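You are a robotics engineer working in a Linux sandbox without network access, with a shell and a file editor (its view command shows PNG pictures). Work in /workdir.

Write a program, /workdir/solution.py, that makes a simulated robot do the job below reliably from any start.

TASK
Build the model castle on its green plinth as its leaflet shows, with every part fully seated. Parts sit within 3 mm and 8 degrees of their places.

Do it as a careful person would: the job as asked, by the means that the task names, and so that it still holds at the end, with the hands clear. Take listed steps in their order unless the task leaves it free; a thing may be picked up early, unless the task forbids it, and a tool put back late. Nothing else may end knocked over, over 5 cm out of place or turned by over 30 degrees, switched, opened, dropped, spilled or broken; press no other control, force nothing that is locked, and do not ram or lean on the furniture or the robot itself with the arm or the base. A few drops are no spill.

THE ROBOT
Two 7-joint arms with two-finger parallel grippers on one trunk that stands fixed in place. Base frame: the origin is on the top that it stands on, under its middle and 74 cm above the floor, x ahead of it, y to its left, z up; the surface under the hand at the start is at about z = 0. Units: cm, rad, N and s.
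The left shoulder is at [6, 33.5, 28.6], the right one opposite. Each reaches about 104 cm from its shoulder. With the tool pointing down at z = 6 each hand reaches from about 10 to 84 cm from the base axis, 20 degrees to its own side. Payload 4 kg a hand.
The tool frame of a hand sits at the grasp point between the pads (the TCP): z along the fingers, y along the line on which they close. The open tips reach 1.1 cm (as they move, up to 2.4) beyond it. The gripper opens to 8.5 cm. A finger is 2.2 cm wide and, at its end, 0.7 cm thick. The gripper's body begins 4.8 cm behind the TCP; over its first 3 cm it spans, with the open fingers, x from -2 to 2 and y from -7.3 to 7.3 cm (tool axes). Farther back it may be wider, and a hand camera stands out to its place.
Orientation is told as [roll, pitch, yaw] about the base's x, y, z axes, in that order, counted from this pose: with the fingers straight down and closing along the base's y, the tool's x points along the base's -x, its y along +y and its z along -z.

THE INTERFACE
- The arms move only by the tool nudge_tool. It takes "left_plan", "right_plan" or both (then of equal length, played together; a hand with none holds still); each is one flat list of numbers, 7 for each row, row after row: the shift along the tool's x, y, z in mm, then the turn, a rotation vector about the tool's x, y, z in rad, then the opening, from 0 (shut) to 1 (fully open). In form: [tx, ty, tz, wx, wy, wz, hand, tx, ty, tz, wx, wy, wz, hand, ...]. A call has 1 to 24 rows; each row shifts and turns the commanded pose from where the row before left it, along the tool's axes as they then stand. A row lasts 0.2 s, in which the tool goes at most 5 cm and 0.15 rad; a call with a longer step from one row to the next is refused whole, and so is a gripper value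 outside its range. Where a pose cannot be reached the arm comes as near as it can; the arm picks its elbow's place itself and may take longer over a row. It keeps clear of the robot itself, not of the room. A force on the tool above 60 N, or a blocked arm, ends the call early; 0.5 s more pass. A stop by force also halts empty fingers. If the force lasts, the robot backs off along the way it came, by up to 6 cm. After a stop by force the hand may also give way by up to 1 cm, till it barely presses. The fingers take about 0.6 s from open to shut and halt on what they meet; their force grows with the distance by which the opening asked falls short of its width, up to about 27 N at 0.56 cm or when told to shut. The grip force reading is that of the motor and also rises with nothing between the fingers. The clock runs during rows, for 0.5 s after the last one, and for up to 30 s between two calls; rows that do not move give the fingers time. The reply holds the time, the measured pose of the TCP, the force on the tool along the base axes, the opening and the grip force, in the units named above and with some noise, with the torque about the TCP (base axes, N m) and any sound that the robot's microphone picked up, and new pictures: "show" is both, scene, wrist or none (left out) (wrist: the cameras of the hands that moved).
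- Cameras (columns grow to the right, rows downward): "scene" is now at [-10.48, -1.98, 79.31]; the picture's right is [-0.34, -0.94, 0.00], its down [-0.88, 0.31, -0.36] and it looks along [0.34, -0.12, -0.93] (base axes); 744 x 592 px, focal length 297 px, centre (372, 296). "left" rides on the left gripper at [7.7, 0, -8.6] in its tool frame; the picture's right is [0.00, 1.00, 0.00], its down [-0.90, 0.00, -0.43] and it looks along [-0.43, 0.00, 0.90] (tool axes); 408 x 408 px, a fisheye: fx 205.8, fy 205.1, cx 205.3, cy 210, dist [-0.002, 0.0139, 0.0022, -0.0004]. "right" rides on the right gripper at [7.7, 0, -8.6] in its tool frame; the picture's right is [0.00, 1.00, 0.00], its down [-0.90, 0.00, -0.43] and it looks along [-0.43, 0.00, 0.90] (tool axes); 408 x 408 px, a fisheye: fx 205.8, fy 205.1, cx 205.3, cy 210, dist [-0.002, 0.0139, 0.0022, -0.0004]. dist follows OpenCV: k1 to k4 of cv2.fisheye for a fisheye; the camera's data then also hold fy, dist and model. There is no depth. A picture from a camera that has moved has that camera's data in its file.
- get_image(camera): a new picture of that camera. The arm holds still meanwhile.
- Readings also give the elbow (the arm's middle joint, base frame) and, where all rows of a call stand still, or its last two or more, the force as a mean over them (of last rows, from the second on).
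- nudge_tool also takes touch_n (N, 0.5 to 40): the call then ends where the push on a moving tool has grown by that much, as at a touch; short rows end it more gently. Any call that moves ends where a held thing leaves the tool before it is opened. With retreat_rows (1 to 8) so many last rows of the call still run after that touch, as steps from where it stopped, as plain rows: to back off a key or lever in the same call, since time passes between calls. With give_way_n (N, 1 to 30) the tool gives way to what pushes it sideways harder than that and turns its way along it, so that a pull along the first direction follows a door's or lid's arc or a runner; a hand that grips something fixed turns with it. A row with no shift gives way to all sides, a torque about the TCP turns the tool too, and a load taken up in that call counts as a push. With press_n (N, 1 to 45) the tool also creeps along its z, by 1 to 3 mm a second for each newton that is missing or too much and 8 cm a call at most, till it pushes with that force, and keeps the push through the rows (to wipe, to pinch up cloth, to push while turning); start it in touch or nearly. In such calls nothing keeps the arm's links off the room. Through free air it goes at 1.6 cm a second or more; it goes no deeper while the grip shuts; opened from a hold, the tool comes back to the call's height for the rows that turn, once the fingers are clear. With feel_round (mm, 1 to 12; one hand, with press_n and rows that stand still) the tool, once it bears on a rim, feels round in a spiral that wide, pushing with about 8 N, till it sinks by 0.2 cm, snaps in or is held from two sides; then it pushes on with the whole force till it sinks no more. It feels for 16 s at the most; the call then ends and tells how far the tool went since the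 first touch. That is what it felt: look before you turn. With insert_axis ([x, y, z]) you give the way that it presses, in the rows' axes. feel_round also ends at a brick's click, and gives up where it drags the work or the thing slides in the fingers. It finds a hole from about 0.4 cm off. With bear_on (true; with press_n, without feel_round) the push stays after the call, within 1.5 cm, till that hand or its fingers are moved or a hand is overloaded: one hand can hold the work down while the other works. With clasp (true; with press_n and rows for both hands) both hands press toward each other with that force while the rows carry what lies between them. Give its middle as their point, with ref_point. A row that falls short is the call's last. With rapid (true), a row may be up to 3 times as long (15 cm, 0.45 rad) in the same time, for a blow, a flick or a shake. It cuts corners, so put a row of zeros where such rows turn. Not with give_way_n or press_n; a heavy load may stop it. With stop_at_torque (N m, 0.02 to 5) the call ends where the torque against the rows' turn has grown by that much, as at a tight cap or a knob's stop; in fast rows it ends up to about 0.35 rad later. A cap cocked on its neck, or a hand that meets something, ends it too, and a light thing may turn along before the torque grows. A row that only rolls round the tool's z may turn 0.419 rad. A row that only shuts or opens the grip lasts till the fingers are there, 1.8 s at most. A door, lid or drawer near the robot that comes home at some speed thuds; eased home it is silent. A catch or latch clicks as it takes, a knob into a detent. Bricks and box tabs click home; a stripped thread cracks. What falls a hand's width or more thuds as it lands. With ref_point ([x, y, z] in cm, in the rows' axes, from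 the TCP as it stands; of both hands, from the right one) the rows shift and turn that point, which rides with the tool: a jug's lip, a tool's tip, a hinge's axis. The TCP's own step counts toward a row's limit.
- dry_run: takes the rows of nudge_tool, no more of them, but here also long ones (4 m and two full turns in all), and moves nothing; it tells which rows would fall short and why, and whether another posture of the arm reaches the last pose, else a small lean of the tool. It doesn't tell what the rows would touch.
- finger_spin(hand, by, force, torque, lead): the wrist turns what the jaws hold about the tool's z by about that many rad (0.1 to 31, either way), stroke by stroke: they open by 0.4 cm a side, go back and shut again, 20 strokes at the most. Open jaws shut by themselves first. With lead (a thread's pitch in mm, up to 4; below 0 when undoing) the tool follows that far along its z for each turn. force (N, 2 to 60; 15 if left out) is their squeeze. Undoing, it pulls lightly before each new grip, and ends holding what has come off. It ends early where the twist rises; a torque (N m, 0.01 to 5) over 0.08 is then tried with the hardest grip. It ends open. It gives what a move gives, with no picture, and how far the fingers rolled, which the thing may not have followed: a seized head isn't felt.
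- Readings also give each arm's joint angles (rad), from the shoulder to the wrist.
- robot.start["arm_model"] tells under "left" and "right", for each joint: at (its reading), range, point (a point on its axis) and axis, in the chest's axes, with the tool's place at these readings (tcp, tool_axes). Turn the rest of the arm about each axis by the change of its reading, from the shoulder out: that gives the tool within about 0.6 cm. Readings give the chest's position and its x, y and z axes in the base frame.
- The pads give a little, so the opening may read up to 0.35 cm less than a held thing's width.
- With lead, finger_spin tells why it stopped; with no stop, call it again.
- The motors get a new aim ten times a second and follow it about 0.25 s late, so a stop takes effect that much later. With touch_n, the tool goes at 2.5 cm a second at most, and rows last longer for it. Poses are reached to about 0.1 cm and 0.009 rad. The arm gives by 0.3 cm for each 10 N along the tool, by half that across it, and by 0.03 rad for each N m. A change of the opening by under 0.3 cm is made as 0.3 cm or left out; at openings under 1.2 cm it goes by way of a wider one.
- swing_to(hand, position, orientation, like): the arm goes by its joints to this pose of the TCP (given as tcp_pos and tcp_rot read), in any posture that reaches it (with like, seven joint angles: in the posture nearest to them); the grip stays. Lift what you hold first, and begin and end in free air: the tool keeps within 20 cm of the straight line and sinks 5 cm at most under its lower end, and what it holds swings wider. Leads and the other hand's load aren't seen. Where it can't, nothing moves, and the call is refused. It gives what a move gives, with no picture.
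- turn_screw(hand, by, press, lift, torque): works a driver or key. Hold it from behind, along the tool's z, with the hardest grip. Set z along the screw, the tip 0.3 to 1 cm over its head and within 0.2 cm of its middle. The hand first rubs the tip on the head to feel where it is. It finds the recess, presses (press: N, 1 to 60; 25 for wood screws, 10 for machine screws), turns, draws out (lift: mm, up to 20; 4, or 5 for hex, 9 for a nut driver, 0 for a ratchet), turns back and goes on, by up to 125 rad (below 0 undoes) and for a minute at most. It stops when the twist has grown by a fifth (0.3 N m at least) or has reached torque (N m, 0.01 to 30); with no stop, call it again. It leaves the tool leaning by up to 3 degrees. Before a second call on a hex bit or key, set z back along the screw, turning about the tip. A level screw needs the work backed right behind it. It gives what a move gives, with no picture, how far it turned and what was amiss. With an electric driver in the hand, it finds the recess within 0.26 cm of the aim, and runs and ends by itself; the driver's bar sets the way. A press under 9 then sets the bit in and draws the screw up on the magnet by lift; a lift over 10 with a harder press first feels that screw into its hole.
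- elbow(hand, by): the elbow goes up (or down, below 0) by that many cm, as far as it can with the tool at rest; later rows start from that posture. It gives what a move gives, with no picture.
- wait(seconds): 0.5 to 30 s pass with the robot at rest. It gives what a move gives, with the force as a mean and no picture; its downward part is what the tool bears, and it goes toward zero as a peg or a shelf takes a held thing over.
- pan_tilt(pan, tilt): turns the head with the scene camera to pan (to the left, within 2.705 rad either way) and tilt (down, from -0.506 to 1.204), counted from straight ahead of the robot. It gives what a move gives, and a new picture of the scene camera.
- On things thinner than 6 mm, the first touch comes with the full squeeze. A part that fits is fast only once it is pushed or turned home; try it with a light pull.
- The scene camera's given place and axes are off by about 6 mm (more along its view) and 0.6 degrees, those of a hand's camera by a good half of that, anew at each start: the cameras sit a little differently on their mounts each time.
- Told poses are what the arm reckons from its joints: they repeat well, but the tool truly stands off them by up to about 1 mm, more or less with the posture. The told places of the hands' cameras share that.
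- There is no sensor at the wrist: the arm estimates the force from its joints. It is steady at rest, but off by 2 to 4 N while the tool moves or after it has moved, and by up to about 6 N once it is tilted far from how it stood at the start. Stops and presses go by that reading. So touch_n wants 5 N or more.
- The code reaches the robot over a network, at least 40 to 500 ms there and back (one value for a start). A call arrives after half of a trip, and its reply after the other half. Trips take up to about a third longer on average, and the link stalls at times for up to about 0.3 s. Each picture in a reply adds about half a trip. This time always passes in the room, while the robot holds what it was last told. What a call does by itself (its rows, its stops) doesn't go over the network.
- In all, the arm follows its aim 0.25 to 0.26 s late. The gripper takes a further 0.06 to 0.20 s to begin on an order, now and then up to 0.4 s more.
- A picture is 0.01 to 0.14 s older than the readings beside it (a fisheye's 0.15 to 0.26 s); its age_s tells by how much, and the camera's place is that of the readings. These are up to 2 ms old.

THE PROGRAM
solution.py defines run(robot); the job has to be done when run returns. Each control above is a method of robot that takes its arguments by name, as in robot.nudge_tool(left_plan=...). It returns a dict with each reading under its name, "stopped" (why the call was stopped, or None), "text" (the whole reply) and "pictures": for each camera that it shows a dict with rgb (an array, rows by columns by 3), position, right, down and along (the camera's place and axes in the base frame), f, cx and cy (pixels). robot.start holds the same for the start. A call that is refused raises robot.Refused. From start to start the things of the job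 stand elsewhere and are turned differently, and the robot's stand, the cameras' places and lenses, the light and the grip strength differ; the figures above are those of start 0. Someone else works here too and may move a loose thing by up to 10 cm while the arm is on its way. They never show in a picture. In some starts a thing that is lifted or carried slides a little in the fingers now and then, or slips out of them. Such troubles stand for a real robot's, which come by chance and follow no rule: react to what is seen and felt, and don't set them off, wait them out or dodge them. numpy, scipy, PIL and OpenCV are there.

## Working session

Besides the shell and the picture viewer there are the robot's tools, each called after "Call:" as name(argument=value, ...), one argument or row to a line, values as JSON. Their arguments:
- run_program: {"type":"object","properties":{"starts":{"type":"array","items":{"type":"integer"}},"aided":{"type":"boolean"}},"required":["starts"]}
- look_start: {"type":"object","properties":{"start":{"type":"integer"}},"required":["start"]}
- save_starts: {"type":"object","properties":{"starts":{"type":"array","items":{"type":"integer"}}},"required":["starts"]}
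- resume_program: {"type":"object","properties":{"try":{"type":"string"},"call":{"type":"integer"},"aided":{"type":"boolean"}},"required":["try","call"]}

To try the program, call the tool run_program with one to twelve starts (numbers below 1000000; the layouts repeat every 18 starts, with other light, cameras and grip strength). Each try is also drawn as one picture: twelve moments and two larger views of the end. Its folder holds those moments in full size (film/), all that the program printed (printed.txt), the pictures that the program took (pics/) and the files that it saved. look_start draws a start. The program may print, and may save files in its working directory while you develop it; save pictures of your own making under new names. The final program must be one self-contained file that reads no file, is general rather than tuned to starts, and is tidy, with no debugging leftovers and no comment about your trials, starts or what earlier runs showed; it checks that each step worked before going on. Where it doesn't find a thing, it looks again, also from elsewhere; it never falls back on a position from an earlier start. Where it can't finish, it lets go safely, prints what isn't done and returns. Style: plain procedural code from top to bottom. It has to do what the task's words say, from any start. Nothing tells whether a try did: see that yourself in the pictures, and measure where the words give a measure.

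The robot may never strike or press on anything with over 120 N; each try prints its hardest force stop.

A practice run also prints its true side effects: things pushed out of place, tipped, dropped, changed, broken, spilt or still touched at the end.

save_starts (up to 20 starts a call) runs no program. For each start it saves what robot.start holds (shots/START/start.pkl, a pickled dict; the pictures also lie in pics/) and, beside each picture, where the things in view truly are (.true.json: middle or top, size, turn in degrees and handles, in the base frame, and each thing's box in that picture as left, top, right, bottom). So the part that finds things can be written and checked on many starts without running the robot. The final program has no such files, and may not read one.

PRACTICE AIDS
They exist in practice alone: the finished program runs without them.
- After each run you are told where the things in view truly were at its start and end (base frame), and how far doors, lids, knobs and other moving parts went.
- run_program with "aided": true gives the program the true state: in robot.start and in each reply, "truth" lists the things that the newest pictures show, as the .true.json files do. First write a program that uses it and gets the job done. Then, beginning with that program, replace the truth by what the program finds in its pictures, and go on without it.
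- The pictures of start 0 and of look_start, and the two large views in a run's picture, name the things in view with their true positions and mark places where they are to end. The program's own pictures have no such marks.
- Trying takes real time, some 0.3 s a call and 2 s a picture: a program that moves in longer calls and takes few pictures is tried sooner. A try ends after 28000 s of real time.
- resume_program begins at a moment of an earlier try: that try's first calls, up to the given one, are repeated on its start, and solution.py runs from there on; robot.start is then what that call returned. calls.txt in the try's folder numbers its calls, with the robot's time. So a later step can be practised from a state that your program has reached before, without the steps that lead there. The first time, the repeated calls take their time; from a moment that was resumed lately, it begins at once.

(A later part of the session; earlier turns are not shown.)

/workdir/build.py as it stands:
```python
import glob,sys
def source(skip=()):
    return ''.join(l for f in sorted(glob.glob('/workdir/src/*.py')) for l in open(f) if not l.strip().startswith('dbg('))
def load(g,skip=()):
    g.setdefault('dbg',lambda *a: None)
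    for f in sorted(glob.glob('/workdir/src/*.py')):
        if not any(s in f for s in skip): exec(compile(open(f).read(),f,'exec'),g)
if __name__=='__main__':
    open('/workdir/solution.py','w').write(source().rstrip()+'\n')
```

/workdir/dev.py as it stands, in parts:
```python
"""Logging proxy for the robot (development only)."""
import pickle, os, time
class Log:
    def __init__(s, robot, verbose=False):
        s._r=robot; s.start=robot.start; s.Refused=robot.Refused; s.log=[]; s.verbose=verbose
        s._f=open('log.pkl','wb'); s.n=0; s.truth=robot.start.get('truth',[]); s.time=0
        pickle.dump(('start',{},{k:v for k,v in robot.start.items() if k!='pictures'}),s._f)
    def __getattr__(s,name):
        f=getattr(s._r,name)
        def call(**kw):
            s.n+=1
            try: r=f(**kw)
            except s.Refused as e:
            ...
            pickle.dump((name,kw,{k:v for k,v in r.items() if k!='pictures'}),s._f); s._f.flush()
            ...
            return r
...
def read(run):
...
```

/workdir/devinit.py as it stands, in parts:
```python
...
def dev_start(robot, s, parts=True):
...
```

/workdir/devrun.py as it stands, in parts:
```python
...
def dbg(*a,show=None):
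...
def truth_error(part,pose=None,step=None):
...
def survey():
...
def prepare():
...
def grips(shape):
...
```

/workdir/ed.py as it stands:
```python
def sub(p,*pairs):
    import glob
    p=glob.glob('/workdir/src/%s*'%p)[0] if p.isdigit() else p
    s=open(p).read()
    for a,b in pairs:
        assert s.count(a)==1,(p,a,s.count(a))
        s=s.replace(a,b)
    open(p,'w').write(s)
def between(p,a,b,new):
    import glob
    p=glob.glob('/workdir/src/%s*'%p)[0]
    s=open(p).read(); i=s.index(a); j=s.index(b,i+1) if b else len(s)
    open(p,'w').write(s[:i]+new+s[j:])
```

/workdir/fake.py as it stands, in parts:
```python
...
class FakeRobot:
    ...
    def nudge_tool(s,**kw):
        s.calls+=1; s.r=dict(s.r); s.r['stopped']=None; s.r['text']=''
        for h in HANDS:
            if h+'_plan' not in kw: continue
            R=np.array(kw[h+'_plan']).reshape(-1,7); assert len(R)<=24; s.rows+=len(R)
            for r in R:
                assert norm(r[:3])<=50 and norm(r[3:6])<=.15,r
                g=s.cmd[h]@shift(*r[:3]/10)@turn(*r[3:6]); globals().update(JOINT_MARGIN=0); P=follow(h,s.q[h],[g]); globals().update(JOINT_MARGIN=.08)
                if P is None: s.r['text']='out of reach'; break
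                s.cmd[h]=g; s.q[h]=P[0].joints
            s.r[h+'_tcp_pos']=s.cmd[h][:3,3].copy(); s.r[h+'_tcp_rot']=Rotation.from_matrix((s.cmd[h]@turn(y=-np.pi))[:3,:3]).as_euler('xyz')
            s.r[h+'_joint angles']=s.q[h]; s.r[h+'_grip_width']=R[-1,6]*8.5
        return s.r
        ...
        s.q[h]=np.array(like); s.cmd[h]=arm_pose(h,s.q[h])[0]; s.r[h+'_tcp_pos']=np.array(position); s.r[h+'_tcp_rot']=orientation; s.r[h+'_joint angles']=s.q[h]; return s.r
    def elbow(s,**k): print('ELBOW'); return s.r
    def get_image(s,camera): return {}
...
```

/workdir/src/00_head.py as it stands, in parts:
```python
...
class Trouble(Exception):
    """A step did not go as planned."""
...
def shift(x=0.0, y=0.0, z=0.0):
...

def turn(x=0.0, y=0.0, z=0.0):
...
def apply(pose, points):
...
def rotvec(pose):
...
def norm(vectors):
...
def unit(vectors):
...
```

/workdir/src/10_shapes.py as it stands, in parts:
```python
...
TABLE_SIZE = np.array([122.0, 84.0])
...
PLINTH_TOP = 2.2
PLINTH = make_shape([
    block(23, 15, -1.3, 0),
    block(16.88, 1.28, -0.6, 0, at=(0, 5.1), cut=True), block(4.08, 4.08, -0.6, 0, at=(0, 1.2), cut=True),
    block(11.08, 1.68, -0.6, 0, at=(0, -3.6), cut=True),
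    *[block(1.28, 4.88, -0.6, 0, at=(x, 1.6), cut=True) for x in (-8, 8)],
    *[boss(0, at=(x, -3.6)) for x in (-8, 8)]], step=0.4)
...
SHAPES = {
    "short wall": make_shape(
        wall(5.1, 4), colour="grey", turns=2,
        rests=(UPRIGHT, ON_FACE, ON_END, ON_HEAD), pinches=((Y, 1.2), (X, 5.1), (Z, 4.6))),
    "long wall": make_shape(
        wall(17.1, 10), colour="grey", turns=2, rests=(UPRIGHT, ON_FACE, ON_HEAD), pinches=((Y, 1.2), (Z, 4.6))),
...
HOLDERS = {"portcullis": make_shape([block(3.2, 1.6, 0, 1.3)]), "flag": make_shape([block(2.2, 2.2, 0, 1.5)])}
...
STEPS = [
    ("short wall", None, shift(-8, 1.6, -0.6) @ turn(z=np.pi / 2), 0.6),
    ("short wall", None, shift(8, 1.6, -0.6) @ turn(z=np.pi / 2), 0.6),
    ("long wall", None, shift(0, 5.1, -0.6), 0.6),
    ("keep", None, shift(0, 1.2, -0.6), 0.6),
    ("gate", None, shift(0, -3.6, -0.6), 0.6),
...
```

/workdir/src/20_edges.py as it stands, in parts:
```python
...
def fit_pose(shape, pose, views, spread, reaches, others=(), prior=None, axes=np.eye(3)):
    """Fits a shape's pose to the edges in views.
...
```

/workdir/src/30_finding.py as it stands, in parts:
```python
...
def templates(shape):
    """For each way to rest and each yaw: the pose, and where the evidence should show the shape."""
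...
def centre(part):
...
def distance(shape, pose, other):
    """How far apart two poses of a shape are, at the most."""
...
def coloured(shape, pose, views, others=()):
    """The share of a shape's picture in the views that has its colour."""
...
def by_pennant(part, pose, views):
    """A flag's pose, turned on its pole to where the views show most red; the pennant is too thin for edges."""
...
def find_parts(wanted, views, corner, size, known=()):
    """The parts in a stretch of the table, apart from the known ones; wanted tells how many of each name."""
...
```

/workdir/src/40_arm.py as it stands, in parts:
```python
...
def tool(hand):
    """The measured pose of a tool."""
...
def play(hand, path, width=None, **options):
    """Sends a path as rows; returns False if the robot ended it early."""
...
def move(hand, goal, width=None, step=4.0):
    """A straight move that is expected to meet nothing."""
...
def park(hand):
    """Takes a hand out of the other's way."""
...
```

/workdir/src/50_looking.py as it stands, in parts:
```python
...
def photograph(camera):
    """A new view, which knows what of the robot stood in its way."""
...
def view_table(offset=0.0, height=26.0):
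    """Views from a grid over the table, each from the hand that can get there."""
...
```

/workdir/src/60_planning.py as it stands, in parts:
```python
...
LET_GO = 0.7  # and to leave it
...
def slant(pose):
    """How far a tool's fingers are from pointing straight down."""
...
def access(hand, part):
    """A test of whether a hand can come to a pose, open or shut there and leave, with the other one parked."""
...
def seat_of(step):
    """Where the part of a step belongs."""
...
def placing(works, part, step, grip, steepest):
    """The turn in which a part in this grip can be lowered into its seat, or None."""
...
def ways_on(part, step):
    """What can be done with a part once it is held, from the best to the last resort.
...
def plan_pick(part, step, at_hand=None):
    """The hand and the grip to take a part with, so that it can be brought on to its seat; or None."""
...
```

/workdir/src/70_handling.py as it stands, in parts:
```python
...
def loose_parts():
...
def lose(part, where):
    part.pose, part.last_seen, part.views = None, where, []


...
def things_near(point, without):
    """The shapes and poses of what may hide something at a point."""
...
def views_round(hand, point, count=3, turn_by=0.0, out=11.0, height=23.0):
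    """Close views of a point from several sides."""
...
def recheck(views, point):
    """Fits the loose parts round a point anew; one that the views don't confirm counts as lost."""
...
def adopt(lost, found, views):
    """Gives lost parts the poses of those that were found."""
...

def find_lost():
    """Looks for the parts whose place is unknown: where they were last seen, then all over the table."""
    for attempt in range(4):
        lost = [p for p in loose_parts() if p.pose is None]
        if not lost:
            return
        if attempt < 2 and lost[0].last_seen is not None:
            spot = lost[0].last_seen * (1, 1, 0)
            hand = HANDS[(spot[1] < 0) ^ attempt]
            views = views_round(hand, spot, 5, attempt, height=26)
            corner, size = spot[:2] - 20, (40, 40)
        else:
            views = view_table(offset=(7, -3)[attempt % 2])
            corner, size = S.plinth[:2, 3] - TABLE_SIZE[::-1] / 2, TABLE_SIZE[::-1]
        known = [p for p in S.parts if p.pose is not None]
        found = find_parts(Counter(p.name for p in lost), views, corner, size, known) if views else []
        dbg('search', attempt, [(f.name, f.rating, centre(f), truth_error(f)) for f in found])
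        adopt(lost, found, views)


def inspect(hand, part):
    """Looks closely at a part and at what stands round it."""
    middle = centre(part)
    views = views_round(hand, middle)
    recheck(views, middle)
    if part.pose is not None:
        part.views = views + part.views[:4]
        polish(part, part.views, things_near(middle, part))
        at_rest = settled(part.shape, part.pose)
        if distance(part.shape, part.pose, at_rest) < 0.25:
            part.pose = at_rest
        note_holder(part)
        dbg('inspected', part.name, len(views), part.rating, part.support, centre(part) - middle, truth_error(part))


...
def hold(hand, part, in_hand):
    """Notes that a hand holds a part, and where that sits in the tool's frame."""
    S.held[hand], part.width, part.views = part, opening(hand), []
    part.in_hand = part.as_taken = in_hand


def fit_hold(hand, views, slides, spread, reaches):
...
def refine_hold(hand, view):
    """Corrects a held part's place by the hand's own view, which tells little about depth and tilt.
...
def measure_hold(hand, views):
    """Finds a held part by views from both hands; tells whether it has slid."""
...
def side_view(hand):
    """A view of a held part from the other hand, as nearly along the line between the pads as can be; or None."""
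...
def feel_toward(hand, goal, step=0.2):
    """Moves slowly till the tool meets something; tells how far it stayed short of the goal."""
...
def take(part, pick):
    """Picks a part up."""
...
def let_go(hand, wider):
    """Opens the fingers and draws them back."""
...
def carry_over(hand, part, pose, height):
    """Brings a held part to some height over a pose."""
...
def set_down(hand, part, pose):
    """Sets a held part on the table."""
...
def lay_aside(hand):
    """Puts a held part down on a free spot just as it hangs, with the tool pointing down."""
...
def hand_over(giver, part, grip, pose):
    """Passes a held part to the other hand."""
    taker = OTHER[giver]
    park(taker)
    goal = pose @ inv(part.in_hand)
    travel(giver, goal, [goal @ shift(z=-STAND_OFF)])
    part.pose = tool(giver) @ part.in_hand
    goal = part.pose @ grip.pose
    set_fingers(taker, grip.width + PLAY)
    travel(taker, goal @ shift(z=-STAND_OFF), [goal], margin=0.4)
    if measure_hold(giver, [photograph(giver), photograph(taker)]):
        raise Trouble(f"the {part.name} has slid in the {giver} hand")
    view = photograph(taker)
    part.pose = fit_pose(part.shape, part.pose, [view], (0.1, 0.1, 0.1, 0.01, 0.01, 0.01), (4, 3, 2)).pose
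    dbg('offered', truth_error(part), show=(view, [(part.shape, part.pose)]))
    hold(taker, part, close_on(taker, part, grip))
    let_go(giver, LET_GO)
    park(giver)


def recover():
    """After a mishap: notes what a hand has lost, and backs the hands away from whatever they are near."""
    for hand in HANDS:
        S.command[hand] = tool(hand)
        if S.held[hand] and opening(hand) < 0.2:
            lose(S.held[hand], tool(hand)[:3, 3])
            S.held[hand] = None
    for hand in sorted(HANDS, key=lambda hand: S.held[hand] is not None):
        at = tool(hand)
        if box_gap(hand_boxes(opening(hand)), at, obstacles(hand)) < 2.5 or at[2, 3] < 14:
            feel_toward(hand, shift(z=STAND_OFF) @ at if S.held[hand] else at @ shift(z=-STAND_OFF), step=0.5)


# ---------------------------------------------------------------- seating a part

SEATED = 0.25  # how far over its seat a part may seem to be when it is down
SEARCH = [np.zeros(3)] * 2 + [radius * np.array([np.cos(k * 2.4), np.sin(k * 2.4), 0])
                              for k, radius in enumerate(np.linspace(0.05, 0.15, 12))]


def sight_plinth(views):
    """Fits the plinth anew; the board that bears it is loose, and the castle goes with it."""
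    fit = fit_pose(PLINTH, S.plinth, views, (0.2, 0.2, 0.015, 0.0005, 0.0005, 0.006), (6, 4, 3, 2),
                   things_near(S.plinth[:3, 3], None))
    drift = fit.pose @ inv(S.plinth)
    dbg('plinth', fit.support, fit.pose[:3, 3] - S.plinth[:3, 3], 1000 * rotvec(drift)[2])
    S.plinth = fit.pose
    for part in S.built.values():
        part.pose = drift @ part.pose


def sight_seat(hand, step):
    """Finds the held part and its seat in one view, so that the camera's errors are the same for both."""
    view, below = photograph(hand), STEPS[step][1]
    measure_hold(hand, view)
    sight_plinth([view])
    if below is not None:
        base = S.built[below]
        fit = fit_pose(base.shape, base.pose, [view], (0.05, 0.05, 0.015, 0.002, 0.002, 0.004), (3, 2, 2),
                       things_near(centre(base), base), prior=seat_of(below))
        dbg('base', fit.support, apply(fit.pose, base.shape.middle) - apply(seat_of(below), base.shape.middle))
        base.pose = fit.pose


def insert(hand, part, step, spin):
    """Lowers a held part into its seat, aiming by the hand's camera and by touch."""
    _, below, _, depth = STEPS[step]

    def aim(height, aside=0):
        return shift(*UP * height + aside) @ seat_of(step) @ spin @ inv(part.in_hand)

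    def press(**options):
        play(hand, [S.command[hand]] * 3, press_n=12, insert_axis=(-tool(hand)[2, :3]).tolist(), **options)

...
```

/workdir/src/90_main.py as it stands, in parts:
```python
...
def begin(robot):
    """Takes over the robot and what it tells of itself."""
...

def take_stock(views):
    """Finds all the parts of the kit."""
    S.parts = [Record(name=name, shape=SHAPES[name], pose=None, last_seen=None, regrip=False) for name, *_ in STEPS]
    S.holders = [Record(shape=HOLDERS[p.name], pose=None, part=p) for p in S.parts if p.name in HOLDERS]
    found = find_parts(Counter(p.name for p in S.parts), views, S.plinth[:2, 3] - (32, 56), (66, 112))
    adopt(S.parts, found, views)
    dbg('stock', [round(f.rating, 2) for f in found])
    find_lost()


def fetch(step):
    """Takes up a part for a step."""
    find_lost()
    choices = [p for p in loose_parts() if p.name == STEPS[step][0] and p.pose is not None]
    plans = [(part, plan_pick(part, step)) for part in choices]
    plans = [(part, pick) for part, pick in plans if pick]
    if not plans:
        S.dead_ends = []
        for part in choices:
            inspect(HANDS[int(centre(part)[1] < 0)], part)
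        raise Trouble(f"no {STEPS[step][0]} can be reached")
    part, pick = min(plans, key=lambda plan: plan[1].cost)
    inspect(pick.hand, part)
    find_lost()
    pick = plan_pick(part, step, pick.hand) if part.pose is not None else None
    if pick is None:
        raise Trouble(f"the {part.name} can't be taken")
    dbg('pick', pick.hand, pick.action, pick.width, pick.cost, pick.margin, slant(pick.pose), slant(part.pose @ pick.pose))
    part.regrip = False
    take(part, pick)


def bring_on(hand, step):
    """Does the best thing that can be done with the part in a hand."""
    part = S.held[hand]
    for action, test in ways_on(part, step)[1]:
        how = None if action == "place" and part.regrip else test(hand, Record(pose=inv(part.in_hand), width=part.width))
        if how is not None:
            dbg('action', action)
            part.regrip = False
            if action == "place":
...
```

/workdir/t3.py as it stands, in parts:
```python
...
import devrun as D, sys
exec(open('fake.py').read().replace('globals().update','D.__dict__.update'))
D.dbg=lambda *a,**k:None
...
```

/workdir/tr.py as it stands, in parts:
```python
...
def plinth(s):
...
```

```bash
cd /workdir; python3 - <<'E'
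from ed import *
between('70','    if measure_hold(giver,','    hold(taker,','''    views = [photograph(giver), photograph(taker)]
    measure_hold(giver, views)
    part.pose = fit_pose(part.shape, part.pose, views, (0.15, 0.15, 0.15, 0.02, 0.02, 0.02), (4, 3, 2)).pose
    dbg('offered', truth_error(part), show=(views[1], [(part.shape, part.pose)]))
''')
between('70','def recover(','    for hand in sorted(HANDS, key','''def recover():
    """After a mishap: backs the hands away from whatever they are near."""
    S.command = {hand: tool(hand) for hand in HANDS}
''')
between('70','# ---------------------------------------------------------------- seating a part',None,'''# ---------------------------------------------------------------- seating a part

SEATED = 0.25  # how far over its seat a part may seem to be when it is down
SEARCH = [radius * np.array([np.cos(k * 2.4), np.sin(k * 2.4), 0]) for k, radius in enumerate([0, 0, *np.linspace(0.05, 0.15, 6)])]


def fit_plinth(views):
    return fit_pose(PLINTH, S.plinth, views, (0.2, 0.2, 0.015, 0.0005, 0.0005, 0.006), (6, 4, 3, 2),
                    things_near(S.plinth[:3, 3], None))


def sight_plinth(views):
    """Fits the plinth anew; the board that bears it is loose, and the castle goes with it."""
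    fit = fit_plinth(views)
    drift = fit.pose @ inv(S.plinth)
    dbg('plinth', fit.support, fit.pose[:3, 3] - S.plinth[:3, 3], 1000 * rotvec(drift)[2])
    S.plinth = fit.pose
    for part in S.built.values():
        part.pose = drift @ part.pose


def sight_seat(hand, step, from_aside=False):
    """Finds the held part and its seat in one view, so that the camera's errors are the same for both.

    Where the part may have slid, the other hand takes a second view.
    """
    view, below, part = photograph(hand), STEPS[step][1], S.held[hand]
    in_question = refine_hold(hand, view)
    sight_plinth([view])
    if below is not None:
        base = S.built[below]
        fit = fit_pose(base.shape, base.pose, [view], (0.05, 0.05, 0.015, 0.002, 0.002, 0.004), (3, 2, 2),
                       things_near(centre(base), base), prior=seat_of(below))
        dbg('base', fit.support, apply(fit.pose, base.shape.middle) - apply(seat_of(below), base.shape.middle))
        base.pose = fit.pose
    second = side_view(hand) if from_aside and (in_question or part.failures or part.name in HOLDERS) else None
    if second:
        second.told = S.plinth @ inv(fit_plinth([second]).pose) @ second.told
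        slid = measure_hold(hand, [view, second])
        park(OTHER[hand])
        if slid and distance(part.shape, part.pose, tool(hand) @ part.planned) > 0.5:
            raise Trouble(f"the {part.name} has slid in the {hand} hand")


def insert(hand, part, step, spin):
    """Lowers a held part into its seat, aiming by the hand's camera and by touch."""
    _, below, _, depth = STEPS[step]

    def aim(height, aside=0):
        return shift(*UP * height + aside) @ seat_of(step) @ spin @ inv(part.in_hand)

    def press(**options):
        play(hand, [S.command[hand]] * 3, press_n=12, insert_axis=(-tool(hand)[2, :3]).tolist(), **options)

    def over_seat():
        return apply(inv(seat_of(step)), (tool(hand) @ part.in_hand)[:3, 3])[2]

    skyline = max([PLINTH_TOP + 1] + [apply(p.pose, p.shape.skin)[:, 2].max() for p in S.built.values()])
    hover, part.planned = skyline + 2.5 - seat_of(step)[2, 3], part.in_hand
    carry_over(hand, part, seat_of(step) @ spin, hover)
    sight_seat(hand, step, from_aside=True)
    move(hand, aim(hover))
    height = depth
    for attempt, aside in enumerate(SEARCH if part.failures else SEARCH[:2]):
        if feel_toward(hand, aim(height + 0.7), step=0.5) > 0.4:
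            break
        sight_seat(hand, step)
        move(hand, aim(height + 0.35, aside))
        feel_toward(hand, aim(-0.3, aside), step=0.15)
        dbg('touch', attempt, apply(inv(seat_of(step)), (tool(hand) @ part.in_hand)[:3, 3]), S.reading[hand + '_force'], bool(S.reading['stopped']), truth_error(part, None, step))
        if over_seat() > depth + 0.35:
            break
        if over_seat() > SEATED - 0.1:
            press()
            dbg('pressed', over_seat(), S.reading[hand + '_force'], truth_error(part, None, step))
        if over_seat() > depth - 0.15 and below is None and attempt % 3 == 2:
            press(feel_round=2)
            dbg('felt', over_seat(), bool(S.reading['stopped']), truth_error(part, None, step))
        height = over_seat()
        if height < SEATED:
            part.pose, S.built[step] = seat_of(step), part
            let_go(hand, LET_GO)
            if astray(step, [photograph(hand)]) is not None:
                check_castle(hand, [step])
            return
        if abs(height - depth) < 0.2:  # it stands on the rim, which tells how far it sticks out of the fingers
            part.as_taken, height = inv(tool(hand)) @ shift(z=depth - height) @ tool(hand) @ part.as_taken, depth
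    part.failures += 1
    feel_toward(hand, shift(z=hover - over_seat()) @ S.command[hand], step=0.5)
    raise Trouble(f"the {part.name} does not go in")


def astray(step, views):
    """Where the views show the part of a step if that is not its seat; else None."""
    part, seat = S.built[step], seat_of(step)
    others = things_near(centre(part), part)
    seated = fit_pose(part.shape, seat, views, (0.05, 0.05, 0.02, 0.004, 0.004, 0.01), (3, 2, 2), others)
    starts = [seat, shift(z=0.6) @ seat] + [seat @ shift(z=0.3) @ turn(*lean) for lean in np.vstack([np.eye(3), -np.eye(3)]) * 0.12]
    spread, limit = ((0.08, 0.08, 0.3, 0.05, 0.05, 0.05), 0.28) if len(views) == 1 else ((0.3, 0.3, 0.3, 0.1, 0.1, 0.1), 0.35)
    free = max((fit_pose(part.shape, start, views, spread, (5, 4, 3, 2), others) for start in starts), key=lambda fit: fit.support)
    off = norm(apply(free.pose, part.shape.middle) - apply(seat, part.shape.middle))
    pennant = by_pennant(part, free.pose, views)
    twist = abs(rotvec(inv(seat) @ pennant)[2]) if part.shape.turns == 1 else 0
    dbg('seat', step, len(views), seated.support, free.support, off, distance(part.shape, free.pose, seat), coloured(part.shape, seat, views, others), twist, truth_error(part, None, step), show=(views[0], [(part.shape, seated.pose), (part.shape, free.pose)]))
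    if seated.support < 0.2 or twist > 0.09 or off > limit and free.support > 1.1 * seated.support:
        return pennant
    return None


def unbuild(step):
    """Counts the part of a step, and all that rests on it, as loose again."""
    part = S.built.pop(step)
    part.views = []
    for later in list(S.built):
        if later in S.built and STEPS[later][1] == step:
            unbuild(later)


def check_castle(hand, steps):
    """Looks at the castle from all round; parts that are not in their seats count as loose again.

    A part that bears another is partly hidden, and is in its seat if that one is.
    """
    views = views_round(hand, S.plinth[:3, 3] + 3 * UP, 4, out=14, height=27)
    if len(views) < 3:
        views += views_round(OTHER[hand], S.plinth[:3, 3] + 3 * UP, 4, out=14, height=27)
    sight_plinth(views)
    for step in sorted(steps, reverse=True):
        hidden = any(later > step and STEPS[later][1] in (step, STEPS[step][1] or -1) for later in S.built)
        pose = None if hidden or step not in S.built else astray(step, views)
        if pose is not None:
            dbg('UNSEATED', step)
            print(f"the {STEPS[step][0]} is not in its seat")
            S.built[step].pose = pose
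            unbuild(step)
''')
sub('70',('''    part.in_hand = part.as_taken = in_hand
''','''    part.in_hand = part.as_taken = in_hand
    part.failures = 0
'''),
('''    part.pose, part.last_seen, part.views = None, where, []
''','''    part.pose, part.last_seen, part.views, part.searches = None, where, [], 0
'''))
between('70','def find_lost(','def inspect(','''def find_lost(part):
    """Looks for a part whose place is unknown: where it was last seen, then all over the table."""
    part.searches += 1
    if part.searches <= 2 and part.last_seen is not None:
        spot = part.last_seen * (1, 1, 0)
        hand = HANDS[(spot[1] < 0) ^ (part.searches == 2)]
        if S.built and part.searches == 1 and norm(spot - S.plinth[:3, 3]) < 20:
            check_castle(hand, S.built)
        views = views_round(hand, spot, 5, part.searches, height=26)
        recheck(views, spot)
        corner, size = spot[:2] - 20, (40, 40)
    else:
        views = view_table(offset=(-3, 7)[part.searches % 2])
        corner, size = S.plinth[:2, 3] - TABLE_SIZE[::-1] / 2, TABLE_SIZE[::-1]
    lost, known = [p for p in loose_parts() if p.pose is None], [p for p in S.parts if p.pose is not None]
    found = find_parts(Counter(p.name for p in lost), views, corner, size, known) if views else []
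    dbg('search', part.searches, [(f.name, f.rating, centre(f), truth_error(f)) for f in found])
    adopt(lost, found, views)


''')
between('90','def take_stock(',None,'''def take_stock(views):
    """Finds all the parts of the kit."""
    S.parts = [Record(name=name, shape=SHAPES[name], pose=None, last_seen=None, searches=0) for name, *_ in STEPS]
    S.holders = [Record(shape=HOLDERS[p.name], pose=None, part=p) for p in S.parts if p.name in HOLDERS]
    found = find_parts(Counter(p.name for p in S.parts), views, S.plinth[:2, 3] - (32, 56), (66, 112))
    adopt(S.parts, found, views)
    dbg('stock', [round(f.rating, 2) for f in found])


def fetch(step):
    """Takes up a part for a step."""
    choices = [p for p in loose_parts() if p.name == STEPS[step][0] and p.pose is not None]
    plans = [(part, plan_pick(part, step)) for part in choices]
    plans = [(part, pick) for part, pick in plans if pick]
    if not plans:
        S.dead_ends = []
        for part in choices:
            inspect(HANDS[int(centre(part)[1] < 0)], part)
        raise Trouble(f"no {STEPS[step][0]} can be reached")
    part, pick = min(plans, key=lambda plan: plan[1].cost)
    inspect(pick.hand, part)
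    if to_look_for(step):
        return
    pick = plan_pick(part, step, pick.hand) if part.pose is not None else None
    if pick is None:
        raise Trouble(f"the {part.name} can't be taken")
    dbg('pick', pick.hand, pick.action, pick.width, pick.cost, pick.margin, slant(pick.pose), slant(part.pose @ pick.pose))
    take(part, pick)


def bring_on(hand, step):
    """Does the best thing that can be done with the part in a hand; one that keeps failing is gripped anew."""
    part = S.held[hand]
    regrip = part.failures >= (5 if part.name in HOLDERS else 2)
    for action, test in ways_on(part, step)[1]:
        how = None if action == "place" and regrip else test(hand, Record(pose=inv(part.in_hand), width=part.width))
        if how is not None:
            dbg('action', action)
            if action == "place":
                return insert(hand, part, step, how)
            return set_down(hand, part, how) if action == "set down" else hand_over(hand, part, *how)
    dbg('action', 'aside')
    return lay_aside(hand)


def steps_left():
    return [step for step in range(len(STEPS)) if step not in S.built]


def to_look_for(step):
    """A lost part that is worth a search now, or None; one that a step needs is worth more searches."""
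    needed = not any(p.name == STEPS[step][0] and p.pose is not None for p in loose_parts())
    return next((p for p in loose_parts() if p.pose is None and p.searches < (5 if needed and p.name == STEPS[step][0] else 2)), None)


def work_on(step):
    """Does the next thing that a step of the leaflet needs."""
    hand, lost = next((hand for hand in HANDS if S.held[hand]), None), to_look_for(step)
    if hand:
        bring_on(hand, step)
    elif lost:
        find_lost(lost)
    else:
        fetch(step)
    if not steps_left():
        check_castle(hand, S.built)


def build():
    """Carries out the leaflet's steps in their order, trying again where something goes wrong."""
    tries = Counter()
    while steps_left() and tries[steps_left()[0]] < 24:
        step = steps_left()[0]
        if not tries[step]:
            dbg('STEP', step, STEPS[step][0])
            S.dead_ends = []
        tries[step] += 1
        try:
            work_on(step)
        except Trouble as trouble:
            print(f"{STEPS[step][0]}: {trouble}")
            with suppress(Trouble):
                recover()


def clear_away():
    """Puts down what a hand still holds and takes the hands away from the castle."""
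    for hand in HANDS * 2:
        with suppress(Trouble):
            recover()
            if S.held[hand]:
                lay_aside(hand)
            park(hand)


def run(robot):
    for shape in SHAPES.values():
        shape.templates, shape.grips = list(templates(shape)), grips(shape)
    begin(robot)
    try:
        take_stock(survey())
    except Trouble as trouble:
        print(f"Nothing is built: {trouble}")
        return
    build()
    clear_away()
    print("Not done: " + ", ".join(STEPS[step][0] for step in steps_left()) if steps_left() else "The castle is built.")
''')
E
cat > t5.py <<'E'
"""side_view feasibility"""
from devrun import *
import devrun as D, sys
exec(open('fake.py').read().replace('globals().update','D.__dict__.update'))
D.dbg=lambda *a,**k:None
D.photograph=lambda c: Record(camera=c)
D.prepare()
for s in map(int,sys.argv[1:]):
    r=FakeRobot(s); D.dev_start(r,s); out=[]; t=time.time()
    for h in HANDS: park(h)
    for step,(name,*_) in enumerate(STEPS):
        part=next(p for p in loose_parts() if p.name==name); o=''
        for h in HANDS if step in(0,2,5,6,7,12,14) else ():
            part.pose=seat_of(step); S.held[h]=part; part.in_hand=np.eye(4)
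            w=access(h,part)
            g,spin=next(((g,sp) for g in part.shape.grips if slant(g.pose)<.1 for sp in [placing(w,part,step,g,.3)] if sp is not None),(None,None))
            if g is None: o+='-'; S.held[h]=None; continue
            part.in_hand=inv(g.pose); S.grip[h]=g.width/8.5
            try:
                sky=max([PLINTH_TOP+1]+[apply(p.pose,p.shape.skin)[:,2].max() for p in S.built.values()])
                carry_over(h,part,seat_of(step)@spin,sky+2.5-seat_of(step)[2,3]); part.pose=tool(h)@part.in_hand
                v=side_view(h)
                way=unit(apply(tool(OTHER[h]),S.camera_place[OTHER[h]])-centre(part))
                o+=str(min(9,int(10*abs(way@tool(h)[:3,1])))) if v else 'X'
                park(OTHER[h]); park(h)
            except Trouble as e: o+='!'; print(e)
            S.held[h]=None
        if o: out.append(o)
        part.pose=seat_of(step); S.built[step]=part
    print(s,S.plinth[:2,3].round(),*out,getattr(r,'swings',0),round(time.time()-t),flush=True)
E
sed -i "s/def elbow(s,\*\*k): print('ELBOW'); return s.r/def elbow(s,**k): return s.r/" fake.py
(python3 t5.py 0 1 2 4 6 > o1 2>&1 &  python3 t5.py 9 11 13 15 17 > o2 2>&1; wait; cat o1 o2)
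```

```text
0 [30. -8.] 77 75 88 99 48 88 68 0 29
1 [30. -4.] 77 75 88 99 48 88 65 2 35
2 [30.  2.] 7X 7X 88 99 4X 88 85 2 43
4 [30. 12.] 7X 8X 88 9X 98 88 85 2 45
the left hand did not get there: no way
6 [26.  2.] 77 75 88 99 !8 88 86 2 27
9 [26.  6.] 77 75 88 89 -8 88 86 0 32
11 [30.  2.] 77 7X 88 99 4X 88 86 1 39
13 [30. 12.] 77 8X 88 99 98 88 8X 3 39
15 [30. 12.] 77 8X 88 99 98 88 86 0 33
17 [30. 12.] 77 8X 88 99 98 88 86 1 32
```

```bash
cd /workdir; cat solution.py; python3 -c "import devrun"
```

```text
import sys; sys.path.insert(0,'/workdir')
from devrun import run
```

Call:
run_program(
  starts=[38,39,40,41,43,44],
  aided=true,
)

```text
start 38: the program ran to its end; ended at 304 s after 116 calls; force stops 0; side effects: none; picture: runs/020_start38/film.png
truly, at the start (base frame, cm): long castle wall middle [45.8, -7.1, 3.2], turned -83.0 degrees; short castle wall middle [16.3, -36.2, 2.8], turned 22.0 degrees; short castle wall middle [18.5, -10.5, 3.2], turned -12.0 degrees; castle gate middle [41.0, 23.0, 4.2], turned -90.0 degrees; portcullis middle [32.5, -18.5, 4.6], turned -90.0 degrees; gatehouse top middle [43.4, 41.2, 2.1], turned 135.0 degrees; grey tower foot middle [16.7, -3.3, 2.8], turned 52.0 degrees; white turret middle [18.7, 27.3, 3.1], turned -131.0 degrees; blue turret roof middle [22.1, 36.5, 3.0], turned 89.0 degrees; grey tower foot middle [46.2, 21.3, 3.1], turned 12.0 degrees; white turret middle [35.4, 27.2, 3.1], turned -56.0 degrees; blue turret roof middle [35.7, 40.8, 2.7], turned -87.0 degrees; castle keep middle [12.8, -19.2, 2.0], turned 51.0 degrees; keep battlement middle [29.5, -37.2, 2.1], turned 94.0 degrees; red flag middle [41.5, -33.6, 3.5], turned -90.0 degrees; castle leaflet middle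 [62.0, 1.4, 13.3], turned -93.0 degrees
truly, at the end (base frame, cm): long castle wall middle [35.6, 1.6, 3.9], turned 90.0 degrees; short castle wall middle [32.2, -6.5, 3.9], turned 1.0 degrees; short castle wall middle [32.1, 9.5, 3.9], turned -180.0 degrees; castle gate middle [41.0, 23.0, 4.2], turned -90.0 degrees; portcullis middle [32.5, -18.5, 4.6], turned -90.0 degrees; gatehouse top middle [43.4, 41.2, 2.1], turned 135.0 degrees; grey tower foot middle [16.7, -3.3, 2.8], turned 52.0 degrees; white turret middle [18.7, 27.3, 3.1], turned -131.0 degrees; blue turret roof middle [22.1, 36.5, 3.0], turned 89.0 degrees; grey tower foot middle [46.2, 21.3, 3.1], turned 12.0 degrees; white turret middle [35.4, 27.2, 3.1], turned -56.0 degrees; blue turret roof middle [35.7, 40.8, 2.7], turned -87.0 degrees; castle keep middle [42.3, -22.6, 2.9], turned -90.0 degrees; keep battlement middle [29.5, -37.2, 2.1], turned 94.0 degrees; red flag middle [41.5, -33.6, 3.5], turned -90.0 degrees; castle parts board middle [33.5, 1.5, 1.2], turned -90.0 degrees
~~~~~^^^^^^
  File "/workdir/src/70_handling.py", line 77, in find_lost
    hand = HANDS[(spot[1] < 0) ^ (part.searches == 2)]
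           ~~~~~^^^^^^^^^^^^^^^^^^^^^^^^^^^^^^^^^^^^^^
TypeError: tuple indices must be integers or slices, not numpy.bool

built 3 calls 116 real 424

start 39: the program ran to its end; ended at 487 s after 230 calls; force stops 0; side effects: none; picture: runs/020_start39/film.png
truly, at the start (base frame, cm): long castle wall middle [51.4, -15.2, 0.6], turned -90.0 degrees; short castle wall middle [16.5, -4.2, 2.3], turned 103.0 degrees; short castle wall middle [33.9, -39.7, 0.6], turned -6.0 degrees; castle gate middle [41.0, 23.0, 4.2], turned -90.0 degrees; portcullis middle [32.5, -18.5, 4.6], turned -90.0 degrees; gatehouse top middle [50.6, 39.5, 1.3], turned 105.0 degrees; grey tower foot middle [40.8, 40.7, 2.8], turned -124.0 degrees; white turret middle [15.9, 29.0, 2.7], turned 23.0 degrees; blue turret roof middle [20.8, 39.1, 3.0], turned -54.0 degrees; grey tower foot middle [45.3, 10.3, 3.1], turned -105.0 degrees; white turret middle [18.4, 10.3, 3.1], turned -17.0 degrees; blue turret roof middle [31.5, 35.3, 3.0], turned -90.0 degrees; castle keep middle [23.4, -43.2, 2.0], turned 7.0 degrees; keep battlement middle [49.6, -31.2, 2.1], turned -157.0 degrees; red flag middle [41.5, -33.5, 3.5], turned -90.0 degrees; castle leaflet middle [63.4, 1.2, 13.3], turned -89.0 degrees
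truly, at the end (base frame, cm): long castle wall middle [51.4, -15.2, 0.6], turned -90.0 degrees; short castle wall middle [32.0, 9.5, 3.9], turned 0.0 degrees; short castle wall middle [32.1, -6.5, 3.9], turned 0.0 degrees; castle gate middle [41.0, 23.0, 4.2], turned -90.0 degrees; portcullis middle [32.5, -18.5, 4.6], turned -90.0 degrees; gatehouse top middle [50.6, 39.5, 1.3], turned 105.0 degrees; grey tower foot middle [40.8, 40.7, 2.8], turned -124.0 degrees; white turret middle [15.9, 29.0, 2.7], turned 23.0 degrees; blue turret roof middle [20.8, 39.1, 3.0], turned -54.0 degrees; grey tower foot middle [45.3, 10.3, 3.1], turned -105.0 degrees; white turret middle [18.4, 10.3, 3.1], turned -17.0 degrees; blue turret roof middle [31.5, 35.3, 3.0], turned -90.0 degrees; castle keep middle [23.4, -43.2, 2.0], turned 7.0 degrees; keep battlement middle [49.6, -31.2, 2.1], turned -157.0 degrees; red flag middle [41.5, -33.5, 3.5], turned -90.0 degrees
long wall: the long wall can't be taken
long wall: no long wall can be reached
long wall: no long wall can be reached
long wall: no long wall can be reached
long wall: no long wall can be reached
long wall: no long wall can be reached
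long wall: no long wall can be reached
long wall: no long wall can be reached
long wall: no long wall can be reached
long wall: no long wall can be reached
long wall: no long wall can be reached
long wall: no long wall can be reached
long wall: no long wall can be reached
long wall: no long wall can be reached
long wall: no long wall can be reached
long wall: no long wall can be reached
long wall: no long wall can be reached
long wall: no long wall can be reached
long wall: no long wall can be reached
long wall: no long wall can be reached
long wall: no long wall can be reached
long wall: no long wall can be reached
long wall: no long wall can be reached
long wall: no long wall can be reached
Not done: long wall, keep, gate, portcullis, gatehouse top, tower foot, tower foot, turret, turret, roof, roof, battlement, flag
built 2 calls 230 real 622

start 40: the program ran to its end; ended at 856 s after 403 calls; force stops 0; side effects: none; picture: runs/020_start40/film.png
truly, at the start (base frame, cm): long castle wall middle [42.3, -8.3, 3.2], turned -153.0 degrees; short castle wall middle [15.9, 11.8, 2.8], turned 3.0 degrees; short castle wall middle [38.4, -18.0, 3.2], turned -149.0 degrees; castle gate middle [41.0, 33.0, 4.2], turned -90.0 degrees; portcullis middle [32.5, -8.5, 4.6], turned -90.0 degrees; gatehouse top middle [32.2, 37.0, 2.5], turned -42.0 degrees; grey tower foot middle [18.7, 27.3, 3.1], turned -51.0 degrees; white turret middle [21.3, 37.5, 3.1], turned -144.0 degrees; blue turret roof middle [24.4, 49.4, 3.0], turned 82.0 degrees; grey tower foot middle [43.2, 17.8, 3.1], turned 129.0 degrees; white turret middle [48.5, 40.7, 3.1], turned -55.0 degrees; blue turret roof middle [33.0, 49.3, 3.0], turned 67.0 degrees; castle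 keep middle [24.2, -25.5, 5.0], turned 165.0 degrees; keep battlement middle [47.6, -20.2, 2.3], turned -21.0 degrees; red flag middle [41.5, -23.6, 3.5], turned -90.0 degrees; castle plinth middle [30.5, 11.5, 2.0], turned -90.0 degrees
truly, at the end (base frame, cm): long castle wall middle [35.6, 11.6, 3.9], turned 90.0 degrees; short castle wall middle [32.1, 19.5, 3.9], turned 0.0 degrees; short castle wall middle [32.1, 3.6, 3.9], turned 180.0 degrees; castle gate middle [27.0, 11.6, 4.9], turned 90.0 degrees; portcullis middle [27.0, 11.5, 5.3], turned 90.0 degrees; gatehouse top middle [27.0, 11.5, 8.4], turned 90.0 degrees; grey tower foot middle [26.9, 3.6, 4.4], turned -85.0 degrees; white turret middle [26.9, 3.6, 8.0], turned -54.0 degrees; blue turret roof middle [26.8, 3.6, 11.5], turned -9.0 degrees; grey tower foot middle [26.9, 19.5, 4.4], turned 34.0 degrees; white turret middle [27.0, 19.6, 8.0], turned -142.0 degrees; blue turret roof middle [27.0, 19.6, 11.5], turned -22.0 degrees; castle keep middle [31.7, 11.5, 5.7], turned 90.0 degrees; keep battlement middle [31.7, 11.6, 10.4], turned -90.0 degrees; red flag middle [31.6, 10.5, 12.9], turned -90.0 degrees
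turret: the right hand did not get there: no way
The castle is built.
built 15 calls 403 real 1098

start 41: the program ran to its end; ended at 948 s after 421 calls; force stops 0; side effects: castle flag is still touched; picture: runs/020_start41/film.png
truly, at the start (base frame, cm): long castle wall middle [47.9, -17.8, 3.2], turned 88.0 degrees; short castle wall middle [18.6, -11.9, 3.2], turned 152.0 degrees; short castle wall middle [17.3, -41.5, 2.3], turned -78.0 degrees; castle gate middle [41.0, 18.0, 4.2], turned -90.0 degrees; portcullis middle [32.5, -23.5, 4.6], turned -90.0 degrees; gatehouse top middle [36.1, 28.4, 2.5], turned 75.0 degrees; grey tower foot middle [15.4, 8.6, 2.6], turned 155.0 degrees; white turret middle [19.4, 21.1, 3.1], turned 150.0 degrees; blue turret roof middle [16.3, 30.9, 2.6], turned -136.0 degrees; grey tower foot middle [33.3, 12.6, 3.1], turned -41.0 degrees; white turret middle [48.4, 28.1, 3.1], turned -6.0 degrees; blue turret roof middle [34.9, 21.1, 3.0], turned -169.0 degrees; castle keep middle [21.4, -32.0, 5.0], turned 61.0 degrees; keep battlement middle [36.8, -42.7, 2.0], turned 71.0 degrees; red flag middle [41.5, -38.5, 3.5], turned -90.0 degrees; castle leaflet middle [63.2, -10.1, 13.3], turned -93.0 degrees
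truly, at the end (base frame, cm): long castle wall middle [35.6, -3.5, 3.9], turned -90.0 degrees; short castle wall middle [32.1, 4.4, 3.9], turned 0.0 degrees; short castle wall middle [32.1, -11.6, 3.9], turned 180.0 degrees; castle gate middle [26.9, -3.5, 4.9], turned 90.0 degrees; portcullis middle [26.9, -3.5, 5.3], turned 90.0 degrees; gatehouse top middle [26.9, -3.5, 8.4], turned -90.0 degrees; grey tower foot middle [26.9, -11.5, 4.4], turned -173.0 degrees; white turret middle [27.0, -11.5, 8.0], turned 85.0 degrees; blue turret roof middle [27.0, -11.5, 11.5], turned 131.0 degrees; grey tower foot middle [27.0, 4.4, 4.4], turned 154.0 degrees; white turret middle [27.0, 4.5, 8.0], turned -97.0 degrees; blue turret roof middle [27.0, 4.5, 11.5], turned 100.0 degrees; castle keep middle [31.7, -3.6, 5.7], turned 0.0 degrees; keep battlement middle [31.7, -3.5, 10.4], turned 0.0 degrees; red flag middle [41.7, -39.6, 13.3], turned -94.0 degrees; castle leaflet middle [63.2, -10.1, 13.3], turned -93.0 degrees
gate: the gate does not go in
flag: the flag has slipped out of the right hand
~~~~~^^^^^^
  File "/workdir/src/70_handling.py", line 77, in find_lost
    hand = HANDS[(spot[1] < 0) ^ (part.searches == 2)]
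           ~~~~~^^^^^^^^^^^^^^^^^^^^^^^^^^^^^^^^^^^^^^
TypeError: tuple indices must be integers or slices, not numpy.bool

built 14 calls 421 real 1209

start 43: the program ran to its end; ended at 382 s after 172 calls; force stops 0; side effects: none; picture: runs/020_start43/film.png
truly, at the start (base frame, cm): long castle wall middle [36.5, -10.0, 3.2], turned -90.0 degrees; short castle wall middle [15.7, -10.1, 3.2], turned -121.0 degrees; short castle wall middle [19.2, -30.1, 0.6], turned 4.0 degrees; castle gate middle [36.0, 33.0, 4.2], turned -90.0 degrees; portcullis middle [27.5, -8.5, 4.6], turned -90.0 degrees; gatehouse top middle [17.2, 50.5, 2.3], turned 116.0 degrees; grey tower foot middle [10.7, 15.0, 2.6], turned -87.0 degrees; white turret middle [4.4, 6.3, 2.2], turned -135.0 degrees; blue turret roof middle [42.6, 38.6, 3.0], turned -101.0 degrees; grey tower foot middle [27.1, 27.3, 3.1], turned 81.0 degrees; white turret middle [31.8, 47.6, 3.1], turned -48.0 degrees; blue turret roof middle [23.5, 50.6, 2.8], turned 85.0 degrees; castle keep middle [40.2, -32.4, 2.0], turned 176.0 degrees; keep battlement middle [45.5, -19.5, 2.0], turned -152.0 degrees; red flag middle [36.5, -23.5, 3.5], turned -90.0 degrees; castle leaflet middle [57.2, 7.9, 13.3], turned -87.0 degrees
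truly, at the end (base frame, cm): long castle wall middle [30.6, 11.6, 3.9], turned 90.0 degrees; short castle wall middle [27.1, 19.6, 3.9], turned 180.0 degrees; short castle wall middle [27.2, 3.9, 4.0], turned 0.0 degrees; castle gate middle [21.9, 11.5, 4.9], turned 90.0 degrees; portcullis middle [25.5, -2.6, 1.8], turned 0.0 degrees; gatehouse top middle [17.2, 50.5, 2.3], turned 116.0 degrees; grey tower foot middle [10.7, 15.0, 2.6], turned -87.0 degrees; white turret middle [4.4, 6.3, 2.2], turned -135.0 degrees; blue turret roof middle [42.6, 38.6, 3.0], turned -101.0 degrees; grey tower foot middle [27.1, 27.3, 3.1], turned 81.0 degrees; white turret middle [31.8, 47.6, 3.1], turned -48.0 degrees; blue turret roof middle [23.5, 50.6, 2.8], turned 85.0 degrees; castle keep middle [26.7, 11.6, 5.7], turned -180.0 degrees; keep battlement middle [45.5, -19.5, 2.0], turned -152.0 degrees; red flag middle [36.5, -23.5, 3.5], turned -90.0 degrees; castle plinth middle [25.5, 11.6, 2.0], turned -90.0 degrees
portcullis: the portcullis has slipped out of the left hand
~~~~~^^^^^^
  File "/workdir/src/70_handling.py", line 77, in find_lost
    hand = HANDS[(spot[1] < 0) ^ (part.searches == 2)]
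           ~~~~~^^^^^^^^^^^^^^^^^^^^^^^^^^^^^^^^^^^^^^
TypeError: tuple indices must be integers or slices, not numpy.bool

built 5 calls 172 real 564

start 44: the program ran to its end; ended at 933 s after 443 calls; force stops 0; side effects: none; picture: runs/020_start44/film.png
truly, at the start (base frame, cm): long castle wall middle [43.4, 8.7, 3.2], turned -80.0 degrees; short castle wall middle [19.5, -4.6, 3.2], turned -134.0 degrees; short castle wall middle [42.2, -11.0, 3.2], turned 109.0 degrees; castle gate middle [36.0, 38.0, 4.2], turned -90.0 degrees; portcullis middle [27.5, -3.5, 4.6], turned -90.0 degrees; gatehouse top middle [42.2, 39.8, 2.5], turned 105.0 degrees; grey tower foot middle [18.1, 32.0, 3.1], turned 2.0 degrees; white turret middle [22.7, 45.1, 3.1], turned -70.0 degrees; blue turret roof middle [14.2, 52.3, 3.0], turned 63.0 degrees; grey tower foot middle [27.8, 32.8, 3.1], turned -21.0 degrees; white turret middle [4.5, 23.4, 2.2], turned -16.0 degrees; blue turret roof middle [23.2, 56.1, 2.7], turned 118.0 degrees; castle keep middle [13.9, 3.3, 5.0], turned 108.0 degrees; keep battlement middle [12.2, 13.1, 2.1], turned 69.0 degrees; red flag middle [36.5, -18.6, 3.5], turned -90.0 degrees; castle leaflet middle [58.7, 14.3, 13.3], turned -90.0 degrees
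truly, at the end (base frame, cm): long castle wall middle [30.5, 16.5, 3.9], turned 90.0 degrees; short castle wall middle [27.0, 8.5, 3.9], turned 180.0 degrees; short castle wall middle [27.0, 24.5, 3.9], turned 0.0 degrees; castle gate middle [21.8, 16.5, 4.9], turned 90.0 degrees; portcullis middle [21.8, 16.5, 5.3], turned 90.0 degrees; gatehouse top middle [21.8, 16.4, 8.4], turned 90.0 degrees; grey tower foot middle [21.8, 8.4, 4.4], turned -52.0 degrees; white turret middle [21.8, 8.4, 8.0], turned 110.0 degrees; blue turret roof middle [21.8, 8.4, 11.5], turned 49.0 degrees; grey tower foot middle [21.8, 24.4, 4.4], turned -159.0 degrees; white turret middle [21.8, 24.4, 8.0], turned -69.0 degrees; blue turret roof middle [21.9, 24.4, 11.5], turned 134.0 degrees; castle keep middle [26.6, 16.5, 5.7], turned 90.0 degrees; keep battlement middle [26.6, 16.5, 10.4], turned -90.0 degrees; red flag middle [26.6, 15.4, 12.9], turned -90.0 degrees
tower foot: the right hand did not get there: no way
  [350] REFUSED swing_to it found no way there; nothing moved
roof: the left hand did not get there: no way
  [352] REFUSED swing_to it found no way there; nothing moved
roof: the left hand did not get there: no way
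  [354] REFUSED swing_to it found no way there; nothing moved
roof: the left hand did not get there: no way
  [356] REFUSED swing_to it found no way there; nothing moved
roof: the left hand did not get there: no way
  [358] REFUSED swing_to it found no way there; nothing moved
roof: the left hand did not get there: no way
  [360] REFUSED swing_to it found no way there; nothing moved
The castle is built.
built 15 calls 443 real 1221
```

```bash
cd /workdir; python3 - <<'E'
from ed import *
sub('70',("HANDS[(spot[1] < 0) ^ (part.searches == 2)]","HANDS[int(spot[1] < 0) ^ (part.searches == 2)]"))
E
python3 summ.py 020; python3 slides.py 020; echo; tail -12 runs/020_start38/dbg.txt | cut -c1-150 | head -8; echo; sed -n '/STEP 14/,$p' runs/020_start41/dbg.txt | cut -c1-150 | head -9; echo;  sed -n '/STEP 5/,$p' runs/020_start43/dbg.txt | cut -c1-150 | head -9; grep -h "SLID\|measured" runs/020*/dbg.txt | cut -c1-150
```

```text
020_start38  | 0:L@t | 1:Lt | 2:Rt | 3:L@A
020_start39  | 0:L@t | 1:R@Ht | 2:!!!!!!!!!!!!!!!!!!!!!!!!
020_start40  | 0:Rt | 1:Rt | 2:Rt | 3:Lt | 4:Lt | 5:Rt | 6:Lt | 7:R@t | 8:Rt | 9:@L@t | 10:R!t | 11:Lt | 12:Lt | 13:R@t | 14:Rt
020_start41  | 0:L@t | 1:RDLt | 2:Rt | 3:Lt | 4:Lt!t | 5:Rt | 6:Lt | 7:Lt | 8:Rt | 9:L@t | 10:Rt | 11:Lt | 12:Rt | 13:Rt | 14:R!
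020_start43 @ | 0:R@t | 1:L@Ht | 2:Rt | 3:RH@t | 4:Lt | 5:L!
020_start44 @ | 0:Rt | 1:Lt | 2:Lt | 3:Rt | 4:Lt | 5:Rt | 6:@L@t | 7:R@t | 8:R!t | 9:@LH@~t | 10:@Lt | 11:L@t | 12:L@!@!@!@!@!@t | 13:Rt | 14:Rt@
020_start43 171 left SLIP 0.0 32.5 stopped in row 14 (lef 24

 116  424 | recheck flag 0.49 0.58 0.33 [-0.04 -0.12 -0.08] T[0.69 -0.70 -0.69] yaw-170 tilt 39/2
 116  424 | CRASH , in build
    work_on(step)
    ~~~~~~~^^^^^^
  File "/workdir/src/90_main.py", line 105, in work_on
    find_lost(lost)
    ~~~~~~~~~^^^^^^
  File "/workdir/src/70_handling.py", line 77, in find_lost

 406 1179 | STEP 14 flag
 413 1193 | recheck flag 0.59 0.62 0.27 [0.028 0.041 0.040] T[0.04 0.44 0.10] yaw+179 tilt 5/2
 413 1195 | inspected flag 3 0.61 0.28 [-0.25 0.01 -0.09] T[-0.21 0.44 0.01] yaw-177 tilt 13/2
 413 1195 | pick right place 0.50 0.28 0.60 0.00 0.23
 416 1199 | before grip 0.26 1.30 [-0.08 -0.11 -0.00] T[-0.29 0.33 0.01] yaw-176 tilt 13/2 <ov64>
 419 1203 | closed 0.05 False 0.16 0.50 (0.40 -1.50 0.70)
 420 1206 | TROUBLE the flag has slipped out of the right hand
 421 1209 | CRASH , in build
    work_on(step)

 156  528 | STEP 5 portcullis
 163  543 | recheck portcullis 0.59 0.72 0.47 [-0.05 0.07 -0.12] T[-0.01 0.04 -0.01] yaw+1 tilt 0/0
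 163  544 | inspected portcullis 3 0.67 0.42 [-0.019 0.038 -0.042] T[-0.03 0.08 -0.05] yaw+1 tilt 0/0
 163  544 | pick left place 0.40 0.49 0.60 0.00 0.00
 166  548 | before grip 0.46 0.72 [-0.10 0.01 -0.00] T[-0.13 0.08 -0.05] yaw-0 tilt 0/0 <ov25>
 169  552 | closed 0.03 False 0.40 0.40 (0.30 -0.90 2.10)
 170  555 | action place
 172  564 | TROUBLE the portcullis has slipped out of the left hand
 172  564 | CRASH , in build
  54  259 | measured 0.56 0.18 T[-0.09 0.05 0.04] yaw-0 tilt 37/37 T[-0.09 0.09 0.13] yaw+0 tilt 40/37 <ov6>
 145  458 | measured 0.60 0.08 T[0.07 0.06 -0.03] yaw-0 tilt 0/0 T[0.03 0.07 -0.01] yaw-0 tilt 0/0 <ov23>
 145  517 | measured 0.60 0.05 T[0.01 0.04 -0.03] yaw+0 tilt 0/1 T[-0.01 0.03 0.00] yaw-0 tilt 0/1 <ov22>
 175  602 | measured 0.58 0.14 T[-0.05 -0.16 -0.02] yaw-0 tilt 0/1 T[0.00 -0.12 0.07] yaw-1 tilt 0/1 <ov27>
  51  265 | measured 0.59 0.12 T[0.01 -0.08 0.09] yaw+0 tilt 45/45 T[-0.05 0.02 0.11] yaw+0 tilt 45/45 <ov6>
 113  422 | measured 0.62 0.07 T[0.00 -0.06 -0.05] yaw+0 tilt 38/38 T[-0.04 -0.02 -0.03] yaw+0 tilt 37/38 <ov16>
 150  486 | measured 0.55 0.20 T[0.05 -0.03 -0.04] yaw-0 tilt 0/0 T[0.05 0.13 0.07] yaw-0 tilt 0/0 <ov23>
 261  780 | SLID 0.47 0.29 T[-0.05 0.12 0.13] yaw+0 tilt 60/60 T[-0.05 0.24 -0.04] yaw+0 tilt 62/60 <ov39>
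```

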